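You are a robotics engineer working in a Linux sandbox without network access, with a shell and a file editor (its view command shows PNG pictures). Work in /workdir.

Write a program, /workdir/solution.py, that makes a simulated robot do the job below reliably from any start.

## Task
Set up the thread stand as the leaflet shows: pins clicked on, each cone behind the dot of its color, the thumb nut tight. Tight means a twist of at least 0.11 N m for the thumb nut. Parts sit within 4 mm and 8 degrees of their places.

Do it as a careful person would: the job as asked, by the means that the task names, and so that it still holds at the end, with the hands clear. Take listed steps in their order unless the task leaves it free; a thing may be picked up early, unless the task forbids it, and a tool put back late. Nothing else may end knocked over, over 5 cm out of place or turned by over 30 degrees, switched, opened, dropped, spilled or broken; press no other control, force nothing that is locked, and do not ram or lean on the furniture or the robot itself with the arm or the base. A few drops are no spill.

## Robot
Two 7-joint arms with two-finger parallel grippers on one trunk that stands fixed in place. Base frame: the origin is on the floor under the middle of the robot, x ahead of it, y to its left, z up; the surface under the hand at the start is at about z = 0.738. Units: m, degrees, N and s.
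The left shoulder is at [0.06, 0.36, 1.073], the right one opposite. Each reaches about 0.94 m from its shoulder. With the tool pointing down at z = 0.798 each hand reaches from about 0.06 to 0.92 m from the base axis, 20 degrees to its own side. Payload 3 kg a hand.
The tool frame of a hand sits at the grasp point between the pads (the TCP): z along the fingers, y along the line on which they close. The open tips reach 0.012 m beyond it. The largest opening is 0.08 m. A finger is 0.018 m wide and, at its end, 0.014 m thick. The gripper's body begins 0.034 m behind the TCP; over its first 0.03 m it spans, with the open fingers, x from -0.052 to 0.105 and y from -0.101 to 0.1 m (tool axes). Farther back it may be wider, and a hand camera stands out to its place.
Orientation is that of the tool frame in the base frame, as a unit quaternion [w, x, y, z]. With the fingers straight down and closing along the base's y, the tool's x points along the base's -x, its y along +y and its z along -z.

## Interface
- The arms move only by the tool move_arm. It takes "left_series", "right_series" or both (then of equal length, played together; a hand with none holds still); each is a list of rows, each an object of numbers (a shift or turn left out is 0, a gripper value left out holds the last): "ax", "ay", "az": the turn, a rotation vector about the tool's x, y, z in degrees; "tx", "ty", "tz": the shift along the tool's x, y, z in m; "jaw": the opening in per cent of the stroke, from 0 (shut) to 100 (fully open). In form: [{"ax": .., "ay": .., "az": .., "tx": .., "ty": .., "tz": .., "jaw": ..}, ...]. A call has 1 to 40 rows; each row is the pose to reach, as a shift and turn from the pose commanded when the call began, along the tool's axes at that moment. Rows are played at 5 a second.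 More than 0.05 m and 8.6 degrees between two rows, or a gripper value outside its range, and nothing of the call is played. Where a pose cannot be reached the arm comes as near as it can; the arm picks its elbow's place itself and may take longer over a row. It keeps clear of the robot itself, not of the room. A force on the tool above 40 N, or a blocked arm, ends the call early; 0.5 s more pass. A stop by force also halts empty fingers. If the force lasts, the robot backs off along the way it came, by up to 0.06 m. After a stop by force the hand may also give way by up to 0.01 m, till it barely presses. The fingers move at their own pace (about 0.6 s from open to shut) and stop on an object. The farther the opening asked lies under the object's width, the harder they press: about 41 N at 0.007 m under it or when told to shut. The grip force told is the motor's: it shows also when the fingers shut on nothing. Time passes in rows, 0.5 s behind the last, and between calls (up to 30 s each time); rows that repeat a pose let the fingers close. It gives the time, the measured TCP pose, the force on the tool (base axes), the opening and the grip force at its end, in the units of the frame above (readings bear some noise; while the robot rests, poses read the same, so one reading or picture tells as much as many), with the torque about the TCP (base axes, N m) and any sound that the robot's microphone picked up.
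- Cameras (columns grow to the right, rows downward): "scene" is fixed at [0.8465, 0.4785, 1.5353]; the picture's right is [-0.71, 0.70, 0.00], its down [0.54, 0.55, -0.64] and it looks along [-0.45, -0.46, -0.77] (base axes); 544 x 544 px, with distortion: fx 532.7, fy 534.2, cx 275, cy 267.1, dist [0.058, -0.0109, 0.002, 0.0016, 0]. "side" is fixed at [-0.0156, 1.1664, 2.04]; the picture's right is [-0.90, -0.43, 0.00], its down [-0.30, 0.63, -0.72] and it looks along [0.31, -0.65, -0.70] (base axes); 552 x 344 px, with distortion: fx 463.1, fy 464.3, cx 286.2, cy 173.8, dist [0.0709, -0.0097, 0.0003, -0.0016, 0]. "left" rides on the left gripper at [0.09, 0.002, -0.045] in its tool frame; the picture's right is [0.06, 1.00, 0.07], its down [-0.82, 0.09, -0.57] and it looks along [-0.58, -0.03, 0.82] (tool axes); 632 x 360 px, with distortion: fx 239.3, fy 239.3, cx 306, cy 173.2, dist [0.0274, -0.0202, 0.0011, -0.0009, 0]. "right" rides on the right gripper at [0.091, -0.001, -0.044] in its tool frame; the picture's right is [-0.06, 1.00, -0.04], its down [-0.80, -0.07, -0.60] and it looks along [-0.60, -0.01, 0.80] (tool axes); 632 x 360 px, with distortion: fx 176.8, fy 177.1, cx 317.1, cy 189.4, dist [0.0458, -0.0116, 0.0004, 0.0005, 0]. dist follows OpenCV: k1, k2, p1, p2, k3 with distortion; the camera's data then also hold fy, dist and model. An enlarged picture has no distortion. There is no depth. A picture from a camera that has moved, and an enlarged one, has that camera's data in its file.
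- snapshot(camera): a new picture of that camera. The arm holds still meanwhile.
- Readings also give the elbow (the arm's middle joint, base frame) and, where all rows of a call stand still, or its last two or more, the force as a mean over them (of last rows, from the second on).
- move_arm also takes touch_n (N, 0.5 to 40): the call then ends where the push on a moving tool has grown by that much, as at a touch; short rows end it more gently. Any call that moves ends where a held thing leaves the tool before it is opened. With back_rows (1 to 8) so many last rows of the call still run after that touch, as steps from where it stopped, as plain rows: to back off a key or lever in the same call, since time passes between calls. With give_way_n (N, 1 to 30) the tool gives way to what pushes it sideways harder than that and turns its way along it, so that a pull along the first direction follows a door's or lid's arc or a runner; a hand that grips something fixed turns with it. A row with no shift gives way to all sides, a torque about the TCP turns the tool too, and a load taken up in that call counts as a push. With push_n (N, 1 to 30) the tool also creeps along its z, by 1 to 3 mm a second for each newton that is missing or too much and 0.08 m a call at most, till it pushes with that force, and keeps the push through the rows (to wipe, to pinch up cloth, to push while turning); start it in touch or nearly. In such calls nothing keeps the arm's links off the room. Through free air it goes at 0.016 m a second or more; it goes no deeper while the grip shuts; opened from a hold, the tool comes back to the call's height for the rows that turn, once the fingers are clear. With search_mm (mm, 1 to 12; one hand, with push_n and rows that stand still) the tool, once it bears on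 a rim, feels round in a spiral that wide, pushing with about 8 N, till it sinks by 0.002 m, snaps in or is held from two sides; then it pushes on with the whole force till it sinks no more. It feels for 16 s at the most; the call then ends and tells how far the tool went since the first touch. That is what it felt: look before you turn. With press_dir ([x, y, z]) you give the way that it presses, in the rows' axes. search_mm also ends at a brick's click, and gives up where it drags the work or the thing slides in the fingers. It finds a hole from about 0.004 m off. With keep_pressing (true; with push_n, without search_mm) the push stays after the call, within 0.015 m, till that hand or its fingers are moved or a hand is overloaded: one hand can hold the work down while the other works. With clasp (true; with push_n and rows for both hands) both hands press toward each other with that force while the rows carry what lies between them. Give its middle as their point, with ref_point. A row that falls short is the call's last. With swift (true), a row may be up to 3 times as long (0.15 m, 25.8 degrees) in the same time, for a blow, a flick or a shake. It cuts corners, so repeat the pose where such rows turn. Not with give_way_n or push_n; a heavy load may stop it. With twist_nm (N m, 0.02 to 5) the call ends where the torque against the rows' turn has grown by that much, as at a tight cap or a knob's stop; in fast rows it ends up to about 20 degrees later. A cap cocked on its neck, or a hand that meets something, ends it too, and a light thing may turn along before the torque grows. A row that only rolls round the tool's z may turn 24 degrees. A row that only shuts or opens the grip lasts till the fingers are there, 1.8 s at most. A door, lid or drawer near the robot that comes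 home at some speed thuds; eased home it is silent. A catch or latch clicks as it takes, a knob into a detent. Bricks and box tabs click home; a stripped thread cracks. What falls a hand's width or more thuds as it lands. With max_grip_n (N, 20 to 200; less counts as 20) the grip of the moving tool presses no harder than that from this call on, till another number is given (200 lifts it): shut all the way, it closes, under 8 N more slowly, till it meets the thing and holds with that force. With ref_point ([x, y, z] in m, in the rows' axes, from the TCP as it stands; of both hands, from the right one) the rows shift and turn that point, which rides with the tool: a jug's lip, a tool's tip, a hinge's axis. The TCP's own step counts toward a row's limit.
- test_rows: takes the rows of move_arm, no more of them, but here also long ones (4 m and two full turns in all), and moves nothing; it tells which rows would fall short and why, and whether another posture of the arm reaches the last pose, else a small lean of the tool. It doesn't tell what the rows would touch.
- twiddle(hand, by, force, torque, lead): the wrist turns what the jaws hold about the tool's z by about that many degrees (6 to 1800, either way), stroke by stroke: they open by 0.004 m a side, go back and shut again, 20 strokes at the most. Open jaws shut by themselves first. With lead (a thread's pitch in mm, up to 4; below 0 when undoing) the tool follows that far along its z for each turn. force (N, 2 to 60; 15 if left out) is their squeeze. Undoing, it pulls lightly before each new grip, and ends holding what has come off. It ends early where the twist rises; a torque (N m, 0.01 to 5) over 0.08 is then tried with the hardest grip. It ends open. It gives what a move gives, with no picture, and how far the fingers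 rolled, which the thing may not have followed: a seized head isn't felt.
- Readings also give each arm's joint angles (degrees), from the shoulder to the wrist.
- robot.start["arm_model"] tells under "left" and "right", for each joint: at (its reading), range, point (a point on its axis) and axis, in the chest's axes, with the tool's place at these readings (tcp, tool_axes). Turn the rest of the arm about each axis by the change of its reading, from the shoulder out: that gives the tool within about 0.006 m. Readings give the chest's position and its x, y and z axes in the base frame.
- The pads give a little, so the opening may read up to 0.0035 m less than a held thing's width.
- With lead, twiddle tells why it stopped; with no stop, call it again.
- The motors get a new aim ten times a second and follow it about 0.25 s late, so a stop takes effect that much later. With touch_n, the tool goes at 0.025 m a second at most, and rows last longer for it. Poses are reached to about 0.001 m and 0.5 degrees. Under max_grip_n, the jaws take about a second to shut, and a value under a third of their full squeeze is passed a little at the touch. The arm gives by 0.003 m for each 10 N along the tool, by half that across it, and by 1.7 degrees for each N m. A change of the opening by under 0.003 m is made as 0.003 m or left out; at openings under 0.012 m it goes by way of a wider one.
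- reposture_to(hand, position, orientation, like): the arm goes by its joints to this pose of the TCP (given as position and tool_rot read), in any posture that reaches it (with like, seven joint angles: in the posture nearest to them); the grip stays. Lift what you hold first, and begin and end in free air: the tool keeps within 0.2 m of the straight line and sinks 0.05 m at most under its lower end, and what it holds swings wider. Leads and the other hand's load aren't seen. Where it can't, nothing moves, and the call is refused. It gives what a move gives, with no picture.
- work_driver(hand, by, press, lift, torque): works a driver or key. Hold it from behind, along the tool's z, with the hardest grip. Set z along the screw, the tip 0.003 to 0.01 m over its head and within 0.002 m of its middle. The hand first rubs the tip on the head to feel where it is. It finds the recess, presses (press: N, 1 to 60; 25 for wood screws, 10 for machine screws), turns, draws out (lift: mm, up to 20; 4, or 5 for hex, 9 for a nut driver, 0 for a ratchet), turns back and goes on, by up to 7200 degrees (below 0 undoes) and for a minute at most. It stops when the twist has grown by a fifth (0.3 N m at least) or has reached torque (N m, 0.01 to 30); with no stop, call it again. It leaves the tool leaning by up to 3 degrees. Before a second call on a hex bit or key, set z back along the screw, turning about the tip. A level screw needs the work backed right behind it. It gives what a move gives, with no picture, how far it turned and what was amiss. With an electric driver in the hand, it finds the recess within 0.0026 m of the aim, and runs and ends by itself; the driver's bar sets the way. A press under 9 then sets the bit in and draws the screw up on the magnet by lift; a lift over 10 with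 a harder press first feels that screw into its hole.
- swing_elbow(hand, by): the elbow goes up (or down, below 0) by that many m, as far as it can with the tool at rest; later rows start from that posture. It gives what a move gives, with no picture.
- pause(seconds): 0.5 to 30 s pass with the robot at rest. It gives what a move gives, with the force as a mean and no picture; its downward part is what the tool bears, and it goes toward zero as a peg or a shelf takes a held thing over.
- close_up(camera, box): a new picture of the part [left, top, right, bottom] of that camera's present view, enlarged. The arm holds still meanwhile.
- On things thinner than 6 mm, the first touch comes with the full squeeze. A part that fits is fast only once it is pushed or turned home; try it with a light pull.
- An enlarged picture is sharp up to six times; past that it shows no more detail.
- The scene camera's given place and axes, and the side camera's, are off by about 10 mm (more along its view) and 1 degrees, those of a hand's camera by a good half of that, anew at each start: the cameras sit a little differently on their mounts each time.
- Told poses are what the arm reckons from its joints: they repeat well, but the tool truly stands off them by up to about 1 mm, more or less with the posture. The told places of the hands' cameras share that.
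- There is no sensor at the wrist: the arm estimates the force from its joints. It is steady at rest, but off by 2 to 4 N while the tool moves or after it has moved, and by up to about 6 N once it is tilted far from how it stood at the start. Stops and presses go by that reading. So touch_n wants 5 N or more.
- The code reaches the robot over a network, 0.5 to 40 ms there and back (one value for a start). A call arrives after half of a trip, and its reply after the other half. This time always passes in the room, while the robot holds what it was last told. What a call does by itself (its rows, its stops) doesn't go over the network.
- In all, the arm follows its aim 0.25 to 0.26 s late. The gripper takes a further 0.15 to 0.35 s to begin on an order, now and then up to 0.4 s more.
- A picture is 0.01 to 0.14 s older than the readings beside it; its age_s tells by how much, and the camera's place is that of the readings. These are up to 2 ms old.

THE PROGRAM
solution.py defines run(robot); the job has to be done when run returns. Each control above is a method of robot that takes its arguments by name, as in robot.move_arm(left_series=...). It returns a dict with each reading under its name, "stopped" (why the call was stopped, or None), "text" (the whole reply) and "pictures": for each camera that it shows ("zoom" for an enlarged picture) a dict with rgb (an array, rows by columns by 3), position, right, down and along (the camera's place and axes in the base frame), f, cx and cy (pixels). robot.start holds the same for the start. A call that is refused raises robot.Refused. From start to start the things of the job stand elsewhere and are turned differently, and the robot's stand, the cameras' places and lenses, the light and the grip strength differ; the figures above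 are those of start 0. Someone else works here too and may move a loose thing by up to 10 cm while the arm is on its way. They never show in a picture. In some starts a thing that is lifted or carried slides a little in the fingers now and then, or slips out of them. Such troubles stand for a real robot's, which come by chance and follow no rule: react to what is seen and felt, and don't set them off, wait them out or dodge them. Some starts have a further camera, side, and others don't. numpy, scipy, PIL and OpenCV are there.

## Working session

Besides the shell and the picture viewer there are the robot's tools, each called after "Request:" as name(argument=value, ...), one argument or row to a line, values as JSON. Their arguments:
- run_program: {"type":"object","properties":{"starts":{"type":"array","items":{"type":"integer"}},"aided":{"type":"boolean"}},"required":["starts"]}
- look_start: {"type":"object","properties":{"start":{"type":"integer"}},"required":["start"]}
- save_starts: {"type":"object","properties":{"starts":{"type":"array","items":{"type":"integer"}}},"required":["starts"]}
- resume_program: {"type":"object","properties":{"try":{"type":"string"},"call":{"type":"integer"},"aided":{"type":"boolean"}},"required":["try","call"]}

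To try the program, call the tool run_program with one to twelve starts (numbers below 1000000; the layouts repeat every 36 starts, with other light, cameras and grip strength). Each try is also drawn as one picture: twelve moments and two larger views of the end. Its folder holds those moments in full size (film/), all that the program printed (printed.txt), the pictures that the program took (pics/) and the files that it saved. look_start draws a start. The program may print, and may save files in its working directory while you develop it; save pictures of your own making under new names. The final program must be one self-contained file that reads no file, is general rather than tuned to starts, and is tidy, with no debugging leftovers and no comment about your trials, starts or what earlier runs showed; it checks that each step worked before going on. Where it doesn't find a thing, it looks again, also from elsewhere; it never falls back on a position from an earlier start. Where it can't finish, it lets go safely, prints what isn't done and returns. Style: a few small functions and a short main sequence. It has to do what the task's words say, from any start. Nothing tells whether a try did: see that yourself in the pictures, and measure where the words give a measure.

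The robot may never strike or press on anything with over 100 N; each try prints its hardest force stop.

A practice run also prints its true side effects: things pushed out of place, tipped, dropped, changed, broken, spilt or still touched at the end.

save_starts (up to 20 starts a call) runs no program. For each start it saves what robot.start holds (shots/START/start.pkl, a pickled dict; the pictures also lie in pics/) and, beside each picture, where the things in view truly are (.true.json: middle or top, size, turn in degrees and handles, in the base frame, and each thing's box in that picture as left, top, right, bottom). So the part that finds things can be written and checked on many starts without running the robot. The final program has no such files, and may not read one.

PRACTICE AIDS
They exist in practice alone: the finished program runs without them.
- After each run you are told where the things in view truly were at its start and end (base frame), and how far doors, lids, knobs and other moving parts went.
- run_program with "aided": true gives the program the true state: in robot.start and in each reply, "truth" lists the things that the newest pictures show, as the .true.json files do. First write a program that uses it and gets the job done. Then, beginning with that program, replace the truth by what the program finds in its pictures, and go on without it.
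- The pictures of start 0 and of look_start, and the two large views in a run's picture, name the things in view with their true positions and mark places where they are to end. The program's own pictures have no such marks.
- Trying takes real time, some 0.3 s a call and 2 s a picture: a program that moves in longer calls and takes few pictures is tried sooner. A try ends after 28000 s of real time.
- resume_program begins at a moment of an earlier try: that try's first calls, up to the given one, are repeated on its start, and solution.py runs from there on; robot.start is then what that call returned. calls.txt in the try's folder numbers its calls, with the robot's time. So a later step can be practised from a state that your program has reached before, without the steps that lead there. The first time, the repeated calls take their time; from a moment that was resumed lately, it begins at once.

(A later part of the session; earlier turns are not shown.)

```bash
cd /workdir/src; cat p5_find.py p6_plan.py
```

```text
# ---------------------------------------------------------------- finding things

SEEN = .36      # the share of its outline by which a thing counts as seen


def spot_base(arm, near):
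    """The base as the camera sees it from where the hand is, and the view; None if it isn't there."""
    relief = Relief([arm.picture((0, 0), .7)], pose(near, 90 * Z), 4)
    for T in relief.candidates(BASE, 0, 2, 5):
        view = arm.look(apply(T, BASE.corners))
        ways = [Thing(BASE, T @ pose(turn=turn * Z)) for turn in (0, 180)]
        for base in ways:
            fit(base, [view], [], (3, 3, 12, .5, .5, 1.5), .8, pose(T[:3, 3], swing(Z, (view.camera - T)[:3, 3])))
            fit(base, [view], [], (1, 1, 2, 1, 1, 1))
        base = max(ways, key=lambda way: way.support)
        if base.support > SEEN:
            return base, view
    return None


def find_base(bench):
    """Looks down from one place after another until the base shows."""
    for x, out, arm in product((480, 600, 380), (.5, 1.3), bench.arms):
        y = out * arm.shoulder[1]
        for _ in tour(bench, arm, [pose([x, y, bench.ceiling + 100]) @ DOWN @ pose(turn=15 * Y)]):
            if sighting := spot_base(arm, [x + 100, y, bench.floor]):
                bench.move_base(upright(sighting[0].T))
                return
    raise Trouble('the base was not found')


def calibrate(bench, arm):
    """Finds how the camera truly sits on the hand, from views of the base; tells whether they agree."""
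    first, marks = bench.base.T, BASE.skin[::40]
    stations = [T for aside in (-.6, .6) for T in viewpoints(bench, arm, first[:3, 3], 4, 38, aside)]
    sightings = [s for _ in tour(bench, arm, stations) if (s := spot_base(arm, first[:3, 3] - PLATE * Z))]
    if len(sightings) < 5:
        return False

    def expected(x, view):
        return inv(view.camera @ pose(x[:3], x[3:6])) @ first @ pose(x[6:9], x[9:])

    def misses(x):
        return 400 * np.ravel([unit(apply(expected(x, view), marks)) - unit(apply(inv(view.camera) @ base.T, marks))
                               for base, view in sightings])

    for _ in range(3):
        best = least_squares(misses, np.zeros(12), loss='soft_l1', f_scale=.3)
        for base, view in sightings:
            base.T = view.camera @ expected(best.x, view)
            fit(base, [view], [], (1, 1, 1, .3, .3, .3))
    if best.fun.std() > .6 or np.percentile([base.support for base, _ in sightings], 25) < SEEN:
        return False
    arm.mount = arm.mount @ pose(best.x[:3], best.x[3:6])
    bench.base.T = upright(first @ pose(best.x[6:9], best.x[9:]))
    bench.floor = bench.base.T[2, 3] - PLATE
    return True


def upright(T, about=(0, 0, 0)):
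    """The pose, tipped about a point of its own until its z axis is plumb."""
    return T @ pose(about, swing(Z, T[2, :3])) @ inv(pose(about))


def refit(bench, thing, views, spread=1.5, blur=.7):
    """Fits a loose thing; tells whether it was seen."""
    turn = 60 * spread / thing.kind.radius
    fit(thing, views, bench.bodies(thing), (spread, spread, 1.5, 2, 2, turn), blur)
    if thing.T[2, 2] > .997 and thing.kind is not BAR:
        thing.T = upright(thing.T, thing.kind.middle)
    return thing.support > SEEN


def follow_base(bench, views, spread=1.2):
    """Fits the base, and moves all that is mounted along; tells whether it was seen."""
    base = Thing(BASE, bench.base.T)
    if fit(base, views, bench.bodies(bench.base), (spread, spread, spread, .1, .1, spread / 2)) > SEEN:
        bench.move_base(upright(base.T))
    log('base', round(base.support, 2), bench.base.T[:3, 3], rotvec(base.T))
    return base.support > SEEN


def colour(views, points, bodies):
    """The middling shade of these points, in the views that show them."""
    return np.median(np.concatenate([view.shades(points[None])[0, view.shows(points, bodies)] for view in views]), 0)


def search(bench, views, area, heights):
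    """Finds the things whose place is unknown: the best fits that overlap nothing else."""
    missing, guesses = [thing for thing in bench.things if thing.T is None and thing.kind is not BLOCK], []
    fine, coarse = Relief(views, area, 2), Relief(views, area, 4)
    for kind, height in product(dict.fromkeys(thing.kind for thing in missing), heights):
        relief, count = coarse if kind is LEAFLET else fine, 7 + len(bench.all(kind))
        poses = [seat.T for seat in bench.seats if seat.kind is kind and bench.mat]
        for tilt in kind.rests:
            poses += relief.candidates(kind, tilt, height + {BAR: 6, LEAFLET: -3}.get(kind, 0), count)
        guesses += [guess for T in poses if refit(bench, guess := Thing(kind, T), views, relief.cell)]
    for guess in sorted(guesses, key=lambda guess: -guess.support):
        for thing in missing:
            if thing.T is None and thing.kind is guess.kind and not overlaps(bench, guess):
                thing.T, thing.support = guess.T, guess.support
    for block, (mast,) in zip(bench.all(BLOCK), map(bench.all, MASTS)):
        if mast.T is not None and mast.T[2, 2] > .99 and mast.T[2, 3] < bench.floor + 8:
            block.T = mast.T


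def overlaps(bench, thing):
    """Whether the thing takes up the room of a known one."""
    if any(seat.kind is thing.kind and is_seated(thing, seat) for seat in bench.free_seats()):
        return any(other.kind is thing.kind and norm(other.middle - thing.middle) < 10 for other in bench.known())
    return any((gap(a.kind.shape, apply(inv(a.T) @ b.T, b.kind.skin)) < 1.5).mean() > .15
               for other in bench.known(thing, *bench.all(BLOCK)) for a, b in ((thing, other), (other, thing)))


def review(bench, views):
    """Forgets the place of whatever is no longer seen there."""
    if not follow_base(bench, views):
        find_base(bench)
        follow_base(bench, views, 4)
    mounted = [thing for thing in bench.things if thing.seat]
    covered = [a for a, b in product(mounted, mounted) if unit(b.seat.at - a.seat.at)[2] > .999]
    for thing in bench.known(bench.base, *bench.all(BLOCK), *covered, *[arm.load for arm in bench.arms]):
        if not refit(bench, thing, views):
            thing.T = None
        if thing.seat and not is_seated(thing, thing.seat):
            thing.seat = None


def read_colours(bench, views):
    """Notes the colour of each cone's thread and of the dot before each cone's seat."""
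    thread = CONE.skin[abs(CONE.skin[:, 2] - 40) < 20]
    for cone in bench.all(CONE):
        if cone.T is not None and not cone.seat and not bench.holder(cone):
            cone.colour = colour(views, apply(cone.T, thread), bench.bodies())
    for seat, dot in zip([seat for seat in bench.seats if seat.kind is CONE], DOTS):
        if seat.colour is None:
            points = rings(np.array([line(.2, 2.5, at=dot)]), 8)[0, 0]
            seat.colour = colour(views, apply(bench.base.T, points), bench.bodies())


def survey(bench):
    """Looks over the whole table, from more and more places, until every thing is found."""
    area = raised(bench.base.T, -PLATE) @ pose(turn=Z * 180 * (bench.base.T[0, 1] < 0))
    for count, slant, heights in ((2, 25, [0]), (3, 35, [0, PLATE]), (4, 30, [0, PLATE])):
        views = []
        for point in apply(area, np.array([(260, 0, 0), (0, -40, 0), (0, 200, 0), (-260, 0, 0)])):
            arm = min(bench.workers, key=lambda arm: norm(arm.shoulder - point))
            for _ in tour(bench, arm, viewpoints(bench, arm, point, count, slant)):
                views += arm.look_around()
        review(bench, views)
        search(bench, views, area, heights)
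        read_colours(bench, views)
        log('survey', [(t.kind.name, round(float(t.support), 2) if t.T is not None else None) for t in bench.things])
        if len(bench.known()) == len(bench.things):
            return


def get_bearings(bench):
    """Calibrates the cameras of the arms that reach the work, and finds the parts."""
    find_base(bench)
    for arm in sorted(bench.arms, key=lambda arm: norm(arm.shoulder - bench.base.middle)):
        if norm(arm.shoulder - bench.base.middle) < 930 and (calibrate(bench, arm) or calibrate(bench, arm)):
            bench.workers.append(arm)
    if not bench.workers:
        raise Trouble('the base was not seen clearly')
    survey(bench)
    bench.mat = Delaunay(bench.cloud(*bench.all(LEAFLET))[1:, :2])
    bench.supports = bench.cloud(*[thing for thing in bench.things if thing.kind is not BAR])


# ---------------------------------------------------------------- choosing a grip

Plan = namedtuple('Plan', 'cost thing arm grip opening seat spin', defaults=(None, None))
LEANS = (0, 15, -15, 30, -30, 45, -45, -52, 55, -60, 72, -72, 85, -85, 97, -97, 110, -110, 125, -125)
HOVER = 55


def cheapest(plans):
    return min(filter(None, plans), key=lambda plan: plan.cost, default=None)


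def lowest(shape, poses):
    return (poses[:, 2, :3] @ rings(shape, 16).reshape(-1, 3).T).min(1) + poses[:, 2, 3]


def spins(kind):
    return pose(turn=np.arange(0, 360, 360 / kind.turns)[:, None] * Z)


def effort(bench, arm, poses, opening, cloud, lift):
    """How awkward it is to bring the open hand down to each pose from that far above (inf: impossible)."""
    shape, free, cost = hand(opening), np.zeros(len(poses)), np.full(len(poses), np.inf)
    for k in np.flatnonzero((lowest(shape, poses) > bench.floor - 4) & (lowest(shape[6:], poses) > bench.floor + 3)):
        free[k] = clearance(shape, poses[k], cloud)
    able = np.flatnonzero(free > 1.5)
    if len(able):
        joints, strain = arm.solve(np.r_[poses[able], raised(poses[able], lift)])
        _, axes, pivots = arm.chain(joints)
        for k, worst, axis, elbow, wrist in zip(able, strain.reshape(2, -1).max(0), axes[:, 5], pivots[:, 3], pivots[:, 4]):
            forearm = wrist + np.array([55 * axis, -55 * axis, (elbow - wrist) / 3])
            if forearm[:, 2].min() > bench.floor + 75 and cdist(forearm, cloud).min() > 80:
                cost[k] = worst + 15 / free[k]
    across = (abs(poses[:, 1, 3] - arm.shoulder[1]) - 400).clip(0)
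    return cost + across / 100 + 2.5 * abs(poses[:, 2, 0]) + 20 * abs(poses[:, 2, 1])


def grips(bench, thing, cloud, steepest=180):
    """The ways to pick the thing up, as plans without a seat; those that have failed come dearer."""
    kind, arms = thing.kind, sorted(bench.workers, key=lambda arm: norm(arm.shoulder - thing.middle))
    if arm := bench.holder(thing):
        yield Plan(0, thing, arm, arm.grip, round(arm.opening) + 9)
        return
    leans = [lean for lean in LEANS if abs(lean) <= steepest * (kind is not NUT)]
    for lean, (rank, (x, z, width)), arm in product(leans, enumerate(kind.grips), arms):
        plain = pose([x, 0, z]) @ DOWN @ pose(turn=lean * Y)
        poses = thing.T @ spins(kind) @ plain
        rise = (thing.corners[:, 2].min() + 1.5 - lowest(hand(width + 11)[:6], poses)).clip(0)
        poses[:, 2, 3] += rise
        poses, cost = poses[rise < 12], rank / 2 + rise[rise < 12] / 5
        for tried, T in bench.failures:
            cost += 6 * (arm is tried) * (norm(poses - T, axis=(1, 2)) < 5) * (poses[:, :3, 0] @ T[:3, 0] > .9)
        for opening, dearer in ((width + 11, 0), (width + 6, 4)):
            if len(poses) and clearance(hand(opening), plain, kind.skin) > 2:
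                total = cost + dearer + effort(bench, arm, poses, opening, cloud, HOVER)
                if total.min() < np.inf:
                    yield Plan(total.min(), thing, arm, inv(thing.T) @ poses[total.argmin()], opening)
                    break


def plan_move(bench, thing, seats, cloud, ways=None):
    """An easy way to bring the thing to one of the seats in one grip, or None."""
    plans, turns = [], spins(thing.kind)
    for way in grips(bench, thing, cloud, 60) if ways is None else ways:
        poses = np.concatenate([raised(seat.T, seat.drop) @ turns @ way.grip for seat in seats])
        cost = way.cost + effort(bench, way.arm, poses, way.opening, cloud, seats[0].entry + 25)
        cost[poses[:, 2, 0] > .75] = np.inf       # the hand would hide the seat from its camera
        if cost.min() < np.inf:
            seat, turn = divmod(cost.argmin(), len(turns))
            plans.append(way._replace(cost=cost.min(), seat=seats[seat], spin=turns[turn]))
        if cost.min() < 4 + len(plans) / 2:
            break
    return cheapest(plans)


def free_spots(bench, thing, tilt):
    """Unlike places on the mat where the thing can rest at that tilt, the roomiest first."""
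    kind, rest = thing.kind, resting(thing.kind, tilt)
    places = np.mgrid[-360:361:20, -200:201:20, :360:15 if tilt or kind is BAR else 360].reshape(3, -1).T
    poses = raised(bench.base.T, -PLATE) @ pose(places * (X + Y), places * Z) @ rest
    marks = kind.skin[::len(kind.skin) // 20]
    prints = marks @ poses[:, :2, :3].swapaxes(1, 2) + poses[:, None, :2, 3]
    room = KDTree(np.r_[bench.cloud(thing), bench.supports][:, :2]).query(prints, distance_upper_bound=80)[0].min(1).clip(0, 80)
    room *= (bench.mat.find_simplex(prints) >= 0).mean(1) > .7
    chosen = []
    for k in np.argsort(norm(places[:, :2], axis=1) / 10 - room):
        if room[k] > 18 and (norm(prints[chosen] - prints[k], axis=2).max(1) > 45).all():
            chosen.append(k)
            yield Seat(kind, Thing(kind, poses[k]))


def plan_relay(bench, thing, seats, later):
    """A way to set the thing down where it can be taken on to a seat, past the `later` obstacles; or None.

    It is stood up if that can be done; else it is laid so that it can be mounted or stood up next.
    """
    cloud, stands = bench.cloud(thing), list(islice(free_spots(bench, thing, 0), 40))
    options = [(stands, seats, 60)]
    if thing.T[2, 2] < .9:
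        lairs = list(islice(free_spots(bench, thing, thing.kind.rests[-1]), 40))
        options += [(lairs, seats, 180), (lairs, stands[:8], 180)]
    for spots, goals, steepest in options:
        ways, plans = sorted(grips(bench, thing, cloud, steepest), key=lambda way: way.cost)[:16], []
        for spot in spots:
            there = len(plans) < 4 and plan_move(bench, thing, [spot], cloud, ways)
            if there and (onward := plan_move(bench, spot.under, goals, later)):
                plans.append(there._replace(cost=there.cost + onward.cost))
        if plans:
            return cheapest(plans)
    return None


def later_cloud(bench, thing):
    """What will be in the way when the thing's turn has come."""
    fixed = [other for other in bench.known(thing) if other.kind in (BASE, LEAFLET, BLOCK, NUT)]
    before = takewhile(lambda seat: seat.kind is not thing.kind, bench.seats)
    return np.concatenate([apply(item.T, item.kind.skin) for item in (*fixed, *before)])
```

```bash
cd /workdir/src; cat p7_job.py; cat wrap.py resume.py off.py ed.py; cat ../build.sh
```

```text
# ---------------------------------------------------------------- handling a part

NUDGES = [(0, 0, 0), (1.2, 0, 0), (-1.2, 0, 0), (0, 1.2, 0), (0, -1.2, 0)]


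def is_seated(thing, seat):
    if thing.T is None:
        return False
    off = inv(seat.T) @ thing.T
    return norm(apply(off, thing.kind.middle) - thing.kind.middle) < 4 and off[2, 2] > np.cos(np.radians(7))


def approach(bench, arm, goal, hover, thing):
    """Comes down to hover over the goal; gives two views of the thing, taken on the way."""
    heights = hover + np.array([70, 40, 20, 0])
    high = heights[np.isfinite(arm.solve([raised(goal, height) for height in heights])[1]).argmax()]
    travel(bench, arm, raised(goal, high), goal)
    log('joints', arm.joints.round(), (arm.joints - arm.solve([arm.T])[0][0]).round())
    first = arm.look(thing.corners)
    if not arm.move(raised(goal, hover), step=20):
        raise Trouble(f'something is in the way over the {thing.kind.name}')
    return [first, arm.look(thing.corners)]


def lower(arm, *poses):
    """Goes down to the last pose or to a touch; gives the way that is left."""
    arm.move(*poses, step=5, touch_n=9)
    log('lower', (arm.T - poses[-1])[:3, 3], arm.force)
    return (arm.T - poses[-1])[2, 3]


def check_grip(bench, arm):
    """Sees how the load sits in the fingers; it may have slid."""
    thing, view = arm.load, arm.look(arm.load.corners)
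    if arm.opening < 3:
        raise Trouble(f'the {thing.kind.name} slipped out of the fingers')
    guesses = firm, slid = [Thing(thing.kind, arm.T @ inv(arm.grip)) for _ in range(2)]
    fit(slid, [view], bench.bodies(thing), (4, .5, 4, .5, 8, .5), 1, arm.T)
    for guess in guesses:
        fit(guess, [view], bench.bodies(thing), (.7, .7, .7, .5, 1.5, .5), .4, arm.T)
    best = slid if slid.support > firm.support + .06 else firm
    log('grip', [(round(g.support, 2), (inv(arm.T) @ g.T @ arm.grip)[:3, 3], rotvec(inv(arm.T) @ g.T @ arm.grip)) for g in guesses], arm.opening)
    if best.support > SEEN / 2:
        thing.T, arm.grip = best.T, inv(best.T) @ arm.T


def take(bench, plan):
    """Picks the thing up, if it still is where it was."""
    arm, thing = plan.arm, plan.thing
    arm.jaws(plan.opening)
    before, views = thing.T, approach(bench, arm, thing.T @ plan.grip, HOVER, thing)
    seen = refit(bench, thing, views[1:]) and refit(bench, thing, views, .8, .4)
    log('sight', round(thing.support, 2), apply(thing.T - before, thing.kind.middle), rotvec(thing.T @ inv(before)), 'over floor', round(thing.corners[:, 2].min() - bench.floor, 1))
    if not seen or norm(apply(thing.T - before, thing.kind.middle)) > 5:
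        raise Trouble(f'the {thing.kind.name} has been moved')
    goal = thing.T @ plan.grip
    if lower(arm, goal @ pose(15 * goal[2, :3] * (X + Z)), goal) > 4:
        raise Trouble(f'the hand met something at the {thing.kind.name}')
    arm.jaws(0)
    if arm.opening < max(plan.opening - 15, 3):
        raise Trouble(f'the fingers missed the {thing.kind.name}')
    arm.load, arm.grip = thing, inv(thing.T) @ arm.T
    if not arm.move(raised(arm.T, HOVER), step=12):
        raise Trouble(f'the {thing.kind.name} did not come up')
    check_grip(bench, arm)


def click(arm):
    """Presses the held pin down, harder and harder; tells whether it was heard to snap on."""
    for force in (8, 15, 24, 30):
        if not arm.snaps:
            arm.press(force)
    if not arm.snaps:
        arm.move(raised(arm.T, -1.7))
    arm.press(2)
    return arm.snaps > 0


def insert(bench, plan):
    """Lowers the load onto its seat, feeling round for it if need be; tells whether it went on."""
    arm, seat = plan.arm, plan.seat
    arm.snaps, clicks = 0, seat.kind is PIN and seat.under is bench.base
    for nudge in pose(NUDGES):
        check_grip(bench, arm)
        goal = nudge @ seat.T @ plan.spin @ arm.grip
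        lower(arm, raised(goal, seat.entry + 6))
        left = lower(arm, raised(goal, seat.drop))
        if left < 13 and click(arm) if clicks else left < 6:
            return True
        arm.move(raised(goal, seat.entry + 12), step=8)
    return False


def tighten(bench, plan):
    """Turns the held nut down its thread until it bears on the bar and takes the twist."""
    arm, nut, seat = plan.arm, plan.thing, plan.seat
    arm.press(5)
    arm.load, nut.seat, hold = None, seat, arm.T[2, 3] - nut.T[2, 3]
    centred = arm.T
    for _ in range(10):
        firm = all('rose to the torque' in arm.twiddle(by) for by in (720, 90))
        seen = fit(nut, [arm.look(nut.corners)], bench.bodies(nut), (.5, .5, 2, .5, .5, .5), .4) > SEEN
        log('nut', round(nut.support, 2), (nut.T - seat.T)[:3, 3], (arm.T - centred)[:3, 3], arm.joints[6])
        if not seen:
            raise Trouble('the thumb nut has come off')
        if firm and nut.T[2, 3] < seat.T[2, 3] + 1:
            bench.tight = True
            return
        if firm:
            arm.twiddle(-300)
        arm.move(raised(centred, nut.T[2, 3] + hold - centred[2, 3]))
    raise Trouble('the thumb nut does not get tight')


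def let_go(arm, opening):
    arm.load = None
    arm.jaws(opening)
    arm.move(raised(arm.T, 75), step=15)


def put(bench, plan):
    """Brings the load to its seat, lets go and looks whether it sits there."""
    arm, thing, seat = plan.arm, plan.thing, plan.seat
    views = approach(bench, arm, seat.T @ plan.spin @ arm.grip, seat.entry + 25, seat.mast or seat.under)
    if seat.mast:
        before = seat.T
        if fit(seat.mast, views, bench.bodies(seat.mast), (1, 1, 1, .3, .3, 1.5), .4) < SEEN:
            raise Trouble('the mast has been moved')
        log('mast', round(seat.mast.support, 2), (seat.T - before)[:3, 3], rotvec(inv(bench.base.T) @ seat.T))
    elif seat.under is bench.base and not follow_base(bench, views):
        raise Trouble('the base has been moved')
    if not insert(bench, plan):
        raise Trouble(f'the {thing.kind.name} does not go on')
    if thing.kind is NUT and seat.mast:
        tighten(bench, plan)
    let_go(arm, plan.opening)
    thing.T = seat.T
    seen = refit(bench, thing, [arm.look(thing.corners)], 1, .5)
    log('sits', round(thing.support, 2), apply(inv(seat.T) @ thing.T, thing.kind.middle) - thing.kind.middle, rotvec(inv(seat.T) @ thing.T))
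    if not seen:
        raise Trouble(f'the {thing.kind.name} is not where it was put')
    if seat.under is bench.base and is_seated(thing, seat):
        thing.seat = seat


# ---------------------------------------------------------------- the job

def seats_for(bench, thing):
    """The free seats that suit the thing; a cone's is behind the dot of its colour."""
    seats = [seat for seat in bench.seats if seat.kind is thing.kind]
    if thing.kind is CONE:
        cones = [cone for cone in bench.all(CONE) if cone.colour is not None]
        unlike = cdist([cone.colour for cone in cones], [seat.colour for seat in seats], 'sqeuclidean')
        return [seats[linear_sum_assignment(unlike)[1][cones.index(thing)]]]
    return [seat for seat in seats if seat in bench.free_seats()]


def next_plan(bench, loose):
    """A move for one of the loose things; but first, bar and nut are laid aside if they would get shut in."""
    held = [arm.load for arm in bench.arms if arm.load]
    for late in bench.known(*loose):
        if late.kind in (BAR, NUT) and not late.seat and not held:
            task = bench, late, seats_for(bench, late), later_cloud(bench, late)
            if not plan_move(*task) and (plan := plan_relay(*task)):
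                return plan
    tasks = [(bench, thing, seats_for(bench, thing), bench.cloud(thing)) for thing in held or loose if thing.T is not None]
    plan = cheapest(plan_move(*task) for task in tasks)
    if not plan or plan.cost > 14:
        plan = cheapest([plan, next(filter(None, (plan_relay(*task) for task in tasks)), None)])
    if not plan:
        raise Trouble(f'a {loose[0].kind.name} cannot be found or reached')
    return plan


def recover(bench):
    """Lifts the hands off the work and looks where everything is now."""
    for arm in bench.arms:
        arm.read(arm.robot.pause(seconds=.5))
        if arm.opening < 3:
            arm.load = None
        if not arm.load:
            arm.jaws(min(arm.opening + 6, 80))
        if arm.T[2, 3] < bench.ceiling:
            arm.move(raised(arm.T, 75), step=12)
    survey(bench)


def mount(bench, kind):
    """Mounts all parts of one kind, taking up the work anew after each mishap."""
    for _ in range(8 + 3 * len(bench.all(kind))):
        loose = [thing for thing in bench.all(kind) if not thing.seat]
        if not loose:
            return
        try:
            plan = next_plan(bench, loose)
            log('PLAN', describe(bench, plan))
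            bench.failures.append((plan.arm, plan.thing.T @ plan.grip))
            if not plan.arm.load:
                take(bench, plan)
            put(bench, plan)
            bench.failures.pop()
        except (Trouble, bench.robot.Refused) as trouble:
            print(f'{trouble}; looking again')
            log(halt())
            recover(bench)
    raise Trouble(f'a {kind.name} could not be mounted')


def straighten(bench):
    """Turns the bar, which the nut has dragged round within its play, along the base again."""
    bar, = bench.all(BAR)
    for _ in range(3):
        along = Thing(BAR, bench.base.T @ pose(bar.seat.at, -2 * Z))
        along.T[:3, 3] = bar.T[:3, 3]
        plan = cheapest(way for way in grips(bench, along, bench.cloud(bar), 15) if abs(way.grip[0, 3]) > 30)
        arm, goal = plan.arm, along.T @ plan.grip
        arm.jaws(70)
        travel(bench, arm, raised(goal, HOVER), goal)
        if lower(arm, goal) < 4:
            arm.jaws(13)
        let_go(arm, 50)
        seen = fit(along, [arm.look(bar.corners)], bench.bodies(bar), (2, 2, 1, .5, .5, 4)) > SEEN
        bar.T = along.T
        log('straight', round(along.support, 2), rotvec(inv(bench.base.T) @ bar.T))
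        if seen and abs(rotvec(inv(bench.base.T) @ bar.T)[2] + 2) < 2.5:
            return
    raise Trouble('the guide bar does not stay along the base')


def withdraw(bench):
    """Sets down what the hands still hold and takes them clear of the work."""
    for arm in bench.arms:
        with suppress(Trouble, bench.robot.Refused):
            if thing := arm.load:
                spots = [spot for tilt in {0, thing.kind.rests[-1]} for spot in islice(free_spots(bench, thing, tilt), 20)]
                if plan := plan_move(bench, thing, spots, bench.cloud(thing)):
                    put(bench, plan)
        with suppress(Trouble, bench.robot.Refused):
            travel(bench, arm, arm.home)


def run(robot):
    bench = Bench(robot)
    try:
        get_bearings(bench)
        for kind, *_ in LEAFLET_STEPS:
            mount(bench, kind)
        straighten(bench)
    except (Trouble, robot.Refused) as trouble:
        print(f'Not finished: {trouble}. Not mounted:', [t.kind.name for t in bench.things if t.kind.grips and not t.seat])
    withdraw(bench)


# ---- development wrapper
import builtins as _b, pickle as _pk, time as _t, traceback as _tb
cv2.setNumThreads(1)
np.set_printoptions(suppress=True, precision=1, linewidth=200)
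_log = open('log.txt', 'w'); _now = [0, 0]; _VIEWS = open('views.pkl', 'wb'); _nv = [0]
def log(*a): _b.print(f'[{_now[0]:.0f}|c{_now[1]}|v{_nv[0]}]', ' '.join(' '.join(map(str, a)).replace('np.float64', '').replace('array', '').split()), file=_log, flush=True)
def print(*a): log('PRINT', *a); _b.print(*a)
class _Robot:
    def __init__(s, r): s._r = r; s.start = r.start; s.Refused = r.Refused; s.truth = r.start.get('truth')
    def __getattr__(s, n):
        def f(**k):
            r = getattr(s._r, n)(**k); _now[0] = r.get('time', _now[0]); _now[1] += 1
            if r.get('truth') is not None: s.truth = r['truth']
            e = [l for l in r['text'].split('\n') if l.startswith(('heard',))]
            if r.get('stopped') or e: log(n, 'STOP' if r.get('stopped') else '', str(r.get('stopped') or '')[:160], e or '')
            if n == 'test_rows' and 'fall short' in r['text']: log('short', r['text'][-260:])
            if n == 'twiddle': log([l for l in r['text'].split('\n') if not l.startswith(('time', 'left', 'right', 'chest', 'stops so'))])
            return r
        return f
_pic = Arm.picture
def _picture(s, aim, half):
    v = _pic(s, aim, half); v.n = _nv[0]; _nv[0] += 1
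    _pk.dump(dict(jpg=cv2.imencode('.jpg', v.rgb, [cv2.IMWRITE_JPEG_QUALITY, 98, cv2.IMWRITE_JPEG_SAMPLING_FACTOR, 0x111111])[1], lens=v.lens, camera=v.camera, own_hand=v.own_hand, side=s.side, time=_now[0], truth=s.robot.truth, opening=s.opening), _VIEWS); _VIEWS.flush()
    return v
Arm.picture = _picture
_halts = [0]
def halt():
    _halts[0] += 1
    if _halts[0] > HALTS: raise SystemError('too many troubles')
HALTS = 3
def describe(b, p):
    _pk.dump(dict(call=_now[1], floor=b.floor, things=[(t.kind.name, t.T, t.support) for t in b.things], seat=[b.seats.index(t.seat) if t.seat else None for t in b.things], colours=[t.colour for t in b.things + b.seats], mat=b.mat.points, supports=b.supports, mounts={a.side: a.mount for a in b.workers}), open(f'scene_{_now[1]}.pkl', 'wb'))
    a = np.degrees(np.arccos(np.clip(-p.grip[2, 2], -1, 1))) * np.sign(p.grip[2, 0])
    return f"{p.thing.kind.name} {p.thing.middle.round()} {p.arm.side} lean {a:.0f} grip {p.grip[:3, 3].round(1)} open {p.opening} cost {p.cost:.0f} -> {p.seat.at if p.seat.under is b.base else ('spot', p.seat.T[:3, 3].round())}"
_run = run
def run(robot):
    _pk.dump(robot.start, open('start.pkl', 'wb'))
    try: _run(_Robot(robot))
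    except Exception: print(_tb.format_exc()[-400:])
    log('cpu', round(_t.process_time()))
import pickle as _pk2
def resumed(robot, run, call):
    now, sc = robot.start, _pk2.load(open(f'/workdir/runs/{run}/scene_{call}.pkl', 'rb'))
    robot.start = _pk2.load(open(f'/workdir/runs/{run}/start.pkl', 'rb')); _pk2.dump(robot.start, open('start.pkl', 'wb'))
    b = _Bench(robot); b.floor = sc['floor']; b.mat = Delaunay(sc['mat']); b.supports = sc['supports']
    for t, (n, T, s), k in zip(b.things, sc['things'], sc['seat']): t.T, t.support, t.seat = T, s, None if k is None else b.seats[k]
    for t, c in zip(b.things + b.seats, sc['colours']): t.colour = c
    now = robot.pause(seconds=.5)
    for a in b.arms:
        a.read(now)
        if a.side in sc['mounts']: a.mount = sc['mounts'][a.side]; b.workers.append(a)
    return b
_Bench = Bench
import sys,pickle,glob,time,re,os
sys.path.insert(0,'/workdir/src')
from lib import *
import lib
np.set_printoptions(suppress=True,precision=2,linewidth=200)
def views(run,idx=None):
    out=[];f=open(f'/workdir/runs/{run}/views.pkl','rb')
    while True:
        try:d=pickle.load(f)
        except Exception:return out
        v=View.__new__(View);v.__dict__.update(d);v.n=len(out)
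        if idx is None or v.n in idx: v.rgb=cv2.imdecode(d['jpg'],1)
        out.append(v)
def tags(run,tag):
    return [(int(m[0]),m[1]) for m in re.findall(r'\|v(\d+)\] '+tag+r' (\w+)',open(f'/workdir/runs/{run}/log.txt').read())]
KINDS={'base':BASE,'spool pin':PIN,'holder':HOLDER,'thread cone':CONE,'lower':LOWER,'upper':UPPER,'bar':BAR}
def truth(s):
    import json
    T={}
    for f in glob.glob(f'/workdir/shots/{s}/pics/*.true.json'):
        for t in json.load(open(f))['things']: T[(t['name'],tuple(t['centre']))]=t
    return things_of(T.values())
def things_of(L):
    out=[]
    for t in L:
        k=[v for n,v in KINDS.items() if n in t['name']]
        if not k: continue
        th=Thing(k[0],pose(np.array(t['centre'])*1000,t['yaw']*Z)@pose(turn=t['tilt']*Y)@pose(-(2 if k[0] is BASE else t['size'][2]*500)*Z));th.name=t['name'];th.tilt=t['tilt'];out.append(th)
    return out
def draw(v,things,z=1,bodies=(),col=(255,0,255)):
    im=cv2.resize(v.rgb,None,fx=z,fy=z,interpolation=cv2.INTER_CUBIC)
    for th in things:
        T,S=(th.T,th.kind.shape) if isinstance(th,Thing) else th
        eye=v.camera[:3,3];P=apply(T,outline(S,apply(inv(T),eye),int(60+3*th.kind.radius) if isinstance(th,Thing) else 1500)[0]);P=P[in_sight(P,eye,[(T,S)])]
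        for x,y in (v.pixels(P)+.5)*z-.5:
            if 0<=x<im.shape[1] and 0<=y<im.shape[0]: cv2.circle(im,(int(x*16),int(y*16)),10,col,-1,cv2.LINE_AA,4)
    return im[::-1,::-1]
def mont(ims,cols,out='/workdir/pics/m1.png'):
    ims=list(ims)
    while len(ims)%cols:ims.append(ims[0]*0)
    cv2.imwrite(out,np.vstack([np.hstack(ims[i:i+cols]) for i in range(0,len(ims),cols)])[...,::-1])
def vec(T): return np.r_[T[:3,3],rotvec(T)]
def top(b,extra=(),size=620,sc=.62):
    im=np.full((size*2//3,size,3),255,'u1');c=b.base.T[:2,3]
    px=lambda P:np.int32(np.c_[size/2-(P[:,1]-c[1])*sc,size/3-(P[:,0]-c[0])*sc])
    for T,S,col in [(t.T,t.kind.shape,(0,0,0)) for t in b.known()]+[(T,S,(255,0,0)) for T,S in extra]:
        for r in rings(S,16): cv2.polylines(im,[cv2.convexHull(px(apply(T,r.reshape(-1,3))))],True,col,1,cv2.LINE_AA)
    if hasattr(b,'mat'): cv2.polylines(im,[cv2.convexHull(px(b.mat.points))],True,(0,160,0),1)
    return im
NAMES={k.name:k for k in(BASE,PIN,HOLDER,CONE,LOWER,UPPER,BAR,NUT,BLOCK,LEAFLET)}
lib.log=lambda *a:None
def bench_at(run,call=None):
    fs=sorted(glob.glob(f'/workdir/runs/{run}/scene_*.pkl'),key=lambda f:int(re.search(r'_(\d+).pkl',f)[1]))
    sc=pickle.load(open(fs[0] if call is None else f'/workdir/runs/{run}/scene_{call}.pkl','rb'))
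    class R: start=pickle.load(open(f'/workdir/runs/{run}/start.pkl','rb'))
    b=Bench(R);b.floor=sc['floor'];b.mat=Delaunay(sc['mat']);b.supports=sc['supports']
    for t,(n,T,s),k in zip(b.things,sc['things'],sc['seat']): t.T,t.support,t.seat=T,s,None if k is None else b.seats[k]
    for t,c in zip(b.things+b.seats,sc['colours']): t.colour=c
    for a in b.arms:
        if a.side in sc['mounts']: a.mount=sc['mounts'][a.side];b.workers.append(a)
    return b
def sub(f,*pairs):
    s=open(f).read()
    for a,b in zip(pairs[::2],pairs[1::2]):
        assert a in s,(f,a); s=s.replace(a,b)
    open(f,'w').write(s)
#!/bin/bash
# usage: build.sh [extra files…]  → solution.py ; lib.py holds the parts alone
export LC_ALL=C; cd /workdir/src; cat p[0-9]*.py > lib.py; cat lib.py "$@" > ../solution.py; python -m py_compile ../solution.py
```

```bash
cd /workdir; ls runs | tail -12; ls runs/014_start1 | head -20; ls runs/014_start1/film; cat src/sim.py src/simall.sh; df -h . | tail -1; grep -v "lower \|joints\|grip \[" runs/014_start4/log.txt | cut -c1-170 | tail -60
```

```text
010_start11
010_start15
010_start3
011_start0
012_start0
013_start0
014_start1
014_start11
014_start12
014_start2
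014_start4
014_start9
calls.txt
film
film.png
log.txt
pics
printed.txt
scene_128.pkl
scene_215.pkl
scene_244.pkl
scene_272.pkl
scene_299.pkl
scene_321.pkl
scene_352.pkl
scene_423.pkl
scene_444.pkl
scene_468.pkl
scene_489.pkl
scene_515.pkl
scene_538.pkl
scene_563.pkl
00_0s.png
01_39s.png
02_75s.png
03_102s.png
04_182s.png
05_265s.png
06_369s.png
07_508s.png
08_713s.png
09_833s.png
10_1020s.png
11_1155s.png
from off import *
def bench_of(s):
    rs=[os.path.dirname(f) for f in sorted(glob.glob('../runs/*/scene_*.pkl')) if int(re.search(r'start(\d+)',f)[1])%36==s]
    if rs: return bench_at(os.path.basename(rs[0]))
    class R: start=pickle.load(open(f'../shots/{s}/start.pkl','rb'))
    b=Bench(R);TR=truth(s);B=[t for t in TR if t.kind is BASE][0];b.floor=B.T[2,3]-PLATE
    for t in TR:
        if t.kind is PIN and t.tilt>50:
            t.T=t.T@pose([0,0,40],(96.7-t.tilt)*Y)@pose([0,0,-40]);t.T=raised(t.T,b.floor-t.corners[:,2].min())
        if t.kind is BAR:t.T=upright(t.T)
        for k in [t.kind]+[BLOCK]*(t.kind in MASTS): m=next(x for x in b.all(k) if x.T is None);m.T=t.T
        if t.kind is CONE: m.colour=[['red','blue','yellow','black'].index(t.name.split()[0])]
    for i in range(4): b.seats[8+i].colour=[i]
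    b.workers=[a for a in b.arms if norm(a.shoulder-B.middle)<930]
    b.mat=Delaunay(b.cloud()[1:,:2]);b.supports=apply(b.all(BAR)[0].T,BAR.skin)
    return b
def desc(p):
    a=np.degrees(np.arccos(np.clip(-p.grip[2,2],-1,1)))*np.sign(p.grip[2,0])
    return f"{p.arm.side[0]}{round(a) or ''}"+(f"x{p.grip[0,3]:.0f}" if p.thing.kind is BAR else '')+f":{p.cost:.0f}"
if __name__=='__main__':
  for s in map(int,sys.argv[1:]):
    t0=time.time();b=bench_of(s);o=[]
    for kind in(PIN,HOLDER,CONE,LOWER,UPPER,BAR,NUT):
        o.append('|')
        while (loose:=[t for t in b.all(kind) if not t.seat and t.T is not None]) and len(o)<50:
            try:p=next_plan(b,loose)
            except Trouble: o.append('FAIL');t=loose[0];t.seat=seats_for(b,t)[0];t.T=t.seat.T;continue
            relay=p.seat.under is not b.base
            if relay or p.cost>6: o.append(('>' if p.seat.T[2,2]>.5 else '_')*relay+desc(p))
            p.thing.T=p.seat.T;p.thing.seat=None if relay else p.seat
    print(s,*o,f'{time.time()-t0:.0f}s',flush=True)
export OMP_NUM_THREADS=1 OPENBLAS_NUM_THREADS=1; (timeout 560 python sim.py $(seq 0 2 35) > /tmp/a.txt 2>&1 & timeout 560 python sim.py $(seq 1 2 35) > /tmp/b.txt 2>&1; wait); cat /tmp/a.txt /tmp/b.txt | sort -n
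/dev/vda        252G  3.9G   78G   5% /
[416|c310|v114] move_arm STOP stopped in row 4 (left hand): the force on the tool changed by as much as was asked; the commanded pose now lies on the row's line, as far a
[417|c311|v114] press 8 [666. 25.3 824.8] [-1.7 -0.6 7.5]
[419|c312|v114] press 15 [666.7 25. 823.4] [-2.5 -0.2 15. ]
[420|c313|v114] move_arm ['heard: snap']
[420|c313|v114] press 24 [667.2 24.5 819. ] [-6.8 0.8 24. ]
[422|c314|v114] press 2 [666.8 24.2 819.2] [ 0.4 -1.6 3.1]
[425|c317|v115] sits 0.76 [-0.1 0.6 -0.1] [ 0. -0. 0.]
[441|c326|v117] sight 0.69 [ 0.3 -0.6 0.1] [ 0. -0. -0.1] over floor 0.7
[455|c336|v120] base 0.57 [706.9 31.6 758.4] [ 0. 0. -130.3]
[464|c342|v122] sits 0.83 [ 0.1 -0.4 0.9] [-0. -0. -0.]
[474|c349|v124] sight 0.69 [-0.2 -0.7 -0.8] [-0. 0. -0.] over floor 0.5
[488|c359|v127] base 0.52 [707. 31.5 758.2] [ 0. 0. -130.3]
[497|c365|v129] sits 0.81 [0.8 0.1 0.8] [-0. -0. -0.]
[506|c372|v131] sight 0.72 [-0.2 -1.3 -0.7] [ 0. 0. -0.] over floor 0.7
[521|c382|v134] base 0.5 [706.9 31.6 758.1] [ 0. 0. -130.3]
[530|c388|v136] sits 0.81 [ 1. -0.1 1. ] [-0. -0. 0.]
[537|c394|v138] sight 0.72 [ 0.5 -1.4 -1.5] [ 1.2 0.9 -0.3] over floor -6.8
[549|c403|v141] base 0.63 [706.8 31.6 758.3] [ 0. 0. -130.4]
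[558|c409|v143] sits 0.81 [0.6 0.5 0.9] [-0. -0. -0.]
[567|c413|v143] elbow right [ 50. -45. -29. 119. -20. 102. 24.] [ -21. -516. 1348.] [ -59. -369. 1377.] [ 400. -360. 1294.]
[568|c414|v143] swung [ 20. -37. -13. 120. -8. 97. 9.]
[575|c419|v145] sight 0.84 [ 0.5 -0.5 -1. ] [-0. 0. 0.] over floor -0.7
[589|c428|v148] base 0.63 [706.7 31. 758.4] [ 0. 0. -130.3]
[594|c431|v149] move_arm STOP stopped in row 15 (left hand): the force on the tool changed by as much as was asked; the commanded pose now lies on the row's line, as far 
[597|c434|v150] sits 0.88 [-0.1 -1. 0.1] [-0. 0. -0.]
[606|c440|v152] sight 0.82 [ 0.2 -0.5 -0.6] [ 0. 0. -0.] over floor -0.2
[618|c449|v155] base 0.67 [706.7 31.1 757.9] [ 0. -0. -130.4]
[627|c455|v157] sits 0.85 [ 0.4 -0.1 0.9] [0. 0. 0.1]
[636|c461|v159] sight 0.85 [ 0.6 -0.2 -0.5] [ 0. -0. 0.] over floor -0.2
[648|c470|v162] base 0.67 [706.6 30.8 758. ] [ 0. 0. -130.4]
[657|c476|v164] sits 0.84 [-0.1 -0.1 0.1] [-0. -0. -0.]
[666|c482|v166] sight 0.68 [-0.4 0.4 -1. ] [0. 0. 0.] over floor -0.5
[684|c492|v169] base 0.51 [706.4 31. 758.5] [ 0. 0. -130.4]
[693|c498|v171] sits 0.88 [ 0.5 -0.3 -0.3] [ 0. -0. -0.]
[705|c506|v173] sight 0.87 [ 0.9 0.7 -0.7] [ 0. -0. 0.3] over floor -0.2
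[718|c515|v176] base 0.49 [706.9 31.5 758.2] [ -0. 0. -130.3]
[724|c521|v178] sits 0.87 [-1.1 0.1 -1. ] [ 0. -0. 0.1]
[732|c527|v180] sight 0.66 [-0.2 0.5 -0. ] [ 0. -0. 1.] over floor 0.7
[744|c536|v183] mast 0.72 [ 0.2 0. -0.3] [-0.2 0.1 -0.1]
[751|c542|v185] sits 0.75 [-0.7 -0.8 0.1] [ 0.2 -0.1 0.1]
[757|c548|v187] sight 0.6 [0.8 0. 0.7] [-1.1 -0.5 0.1] over floor 2.4
[768|c557|v190] mast 0.52 [ 0.3 -0.4 0.1] [0. 0. 0.]
[776|c563|v192] sits 0.64 [0. 0.3 1.9] [-0.2 0.4 0.1]
[782|c569|v194] sight 0.74 [-0.3 0.1 -0.4] [-0. -0. -0.3] over floor -0.9
[796|c578|v197] mast 0.43 [-0.2 0.3 0.4] [-0.2 -0.1 -0.6]
[801|c582|v198] press 5 [741.8 3.7 985.1] [-2.7 -0.2 4.8]
[852|c583|v198] ['fingers rolled: 720.0', 'strokes: 6']
[852|c584|v199] nut 0.77 [-0. -0.2 2.8] [-2.2 -2.4 -0.3] -19.5
[904|c586|v199] ['fingers rolled: 720.0', 'strokes: 6']
[904|c587|v200] nut 0.75 [-0.2 -0.1 0.5] [-1.1 -1.3 -3.4] -18.6
[958|c589|v200] ['fingers rolled: 720.0', 'strokes: 6']
[958|c590|v201] nut 0.79 [-0.3 0.1 -1.3] [-2.6 0.1 -5.1] -18.0
[972|c592|v201] twiddle STOP the twist at the wrist rose to the torque asked for
[972|c592|v201] ['fingers rolled: 29.0', 'strokes: 2', 'stopped: the twist at the wrist rose to the torque asked for']
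[988|c593|v201] twiddle STOP the twist at the wrist rose to the torque asked for
[988|c593|v201] ['fingers rolled: 44.0', 'strokes: 2', 'stopped: the twist at the wrist rose to the torque asked for']
[988|c594|v202] nut 0.71 [-1. -1.4 -1. ] [-0.3 -0.2 -6.5] 65.7
[991|c597|v203] sits 0.84 [ 1.9 0.5 -1.3] [0.2 0.1 0.1]
[1004|c605|v204] straight 0.72 [ 0. 0. -1.7]
[1010|c609|v204] cpu 82
```

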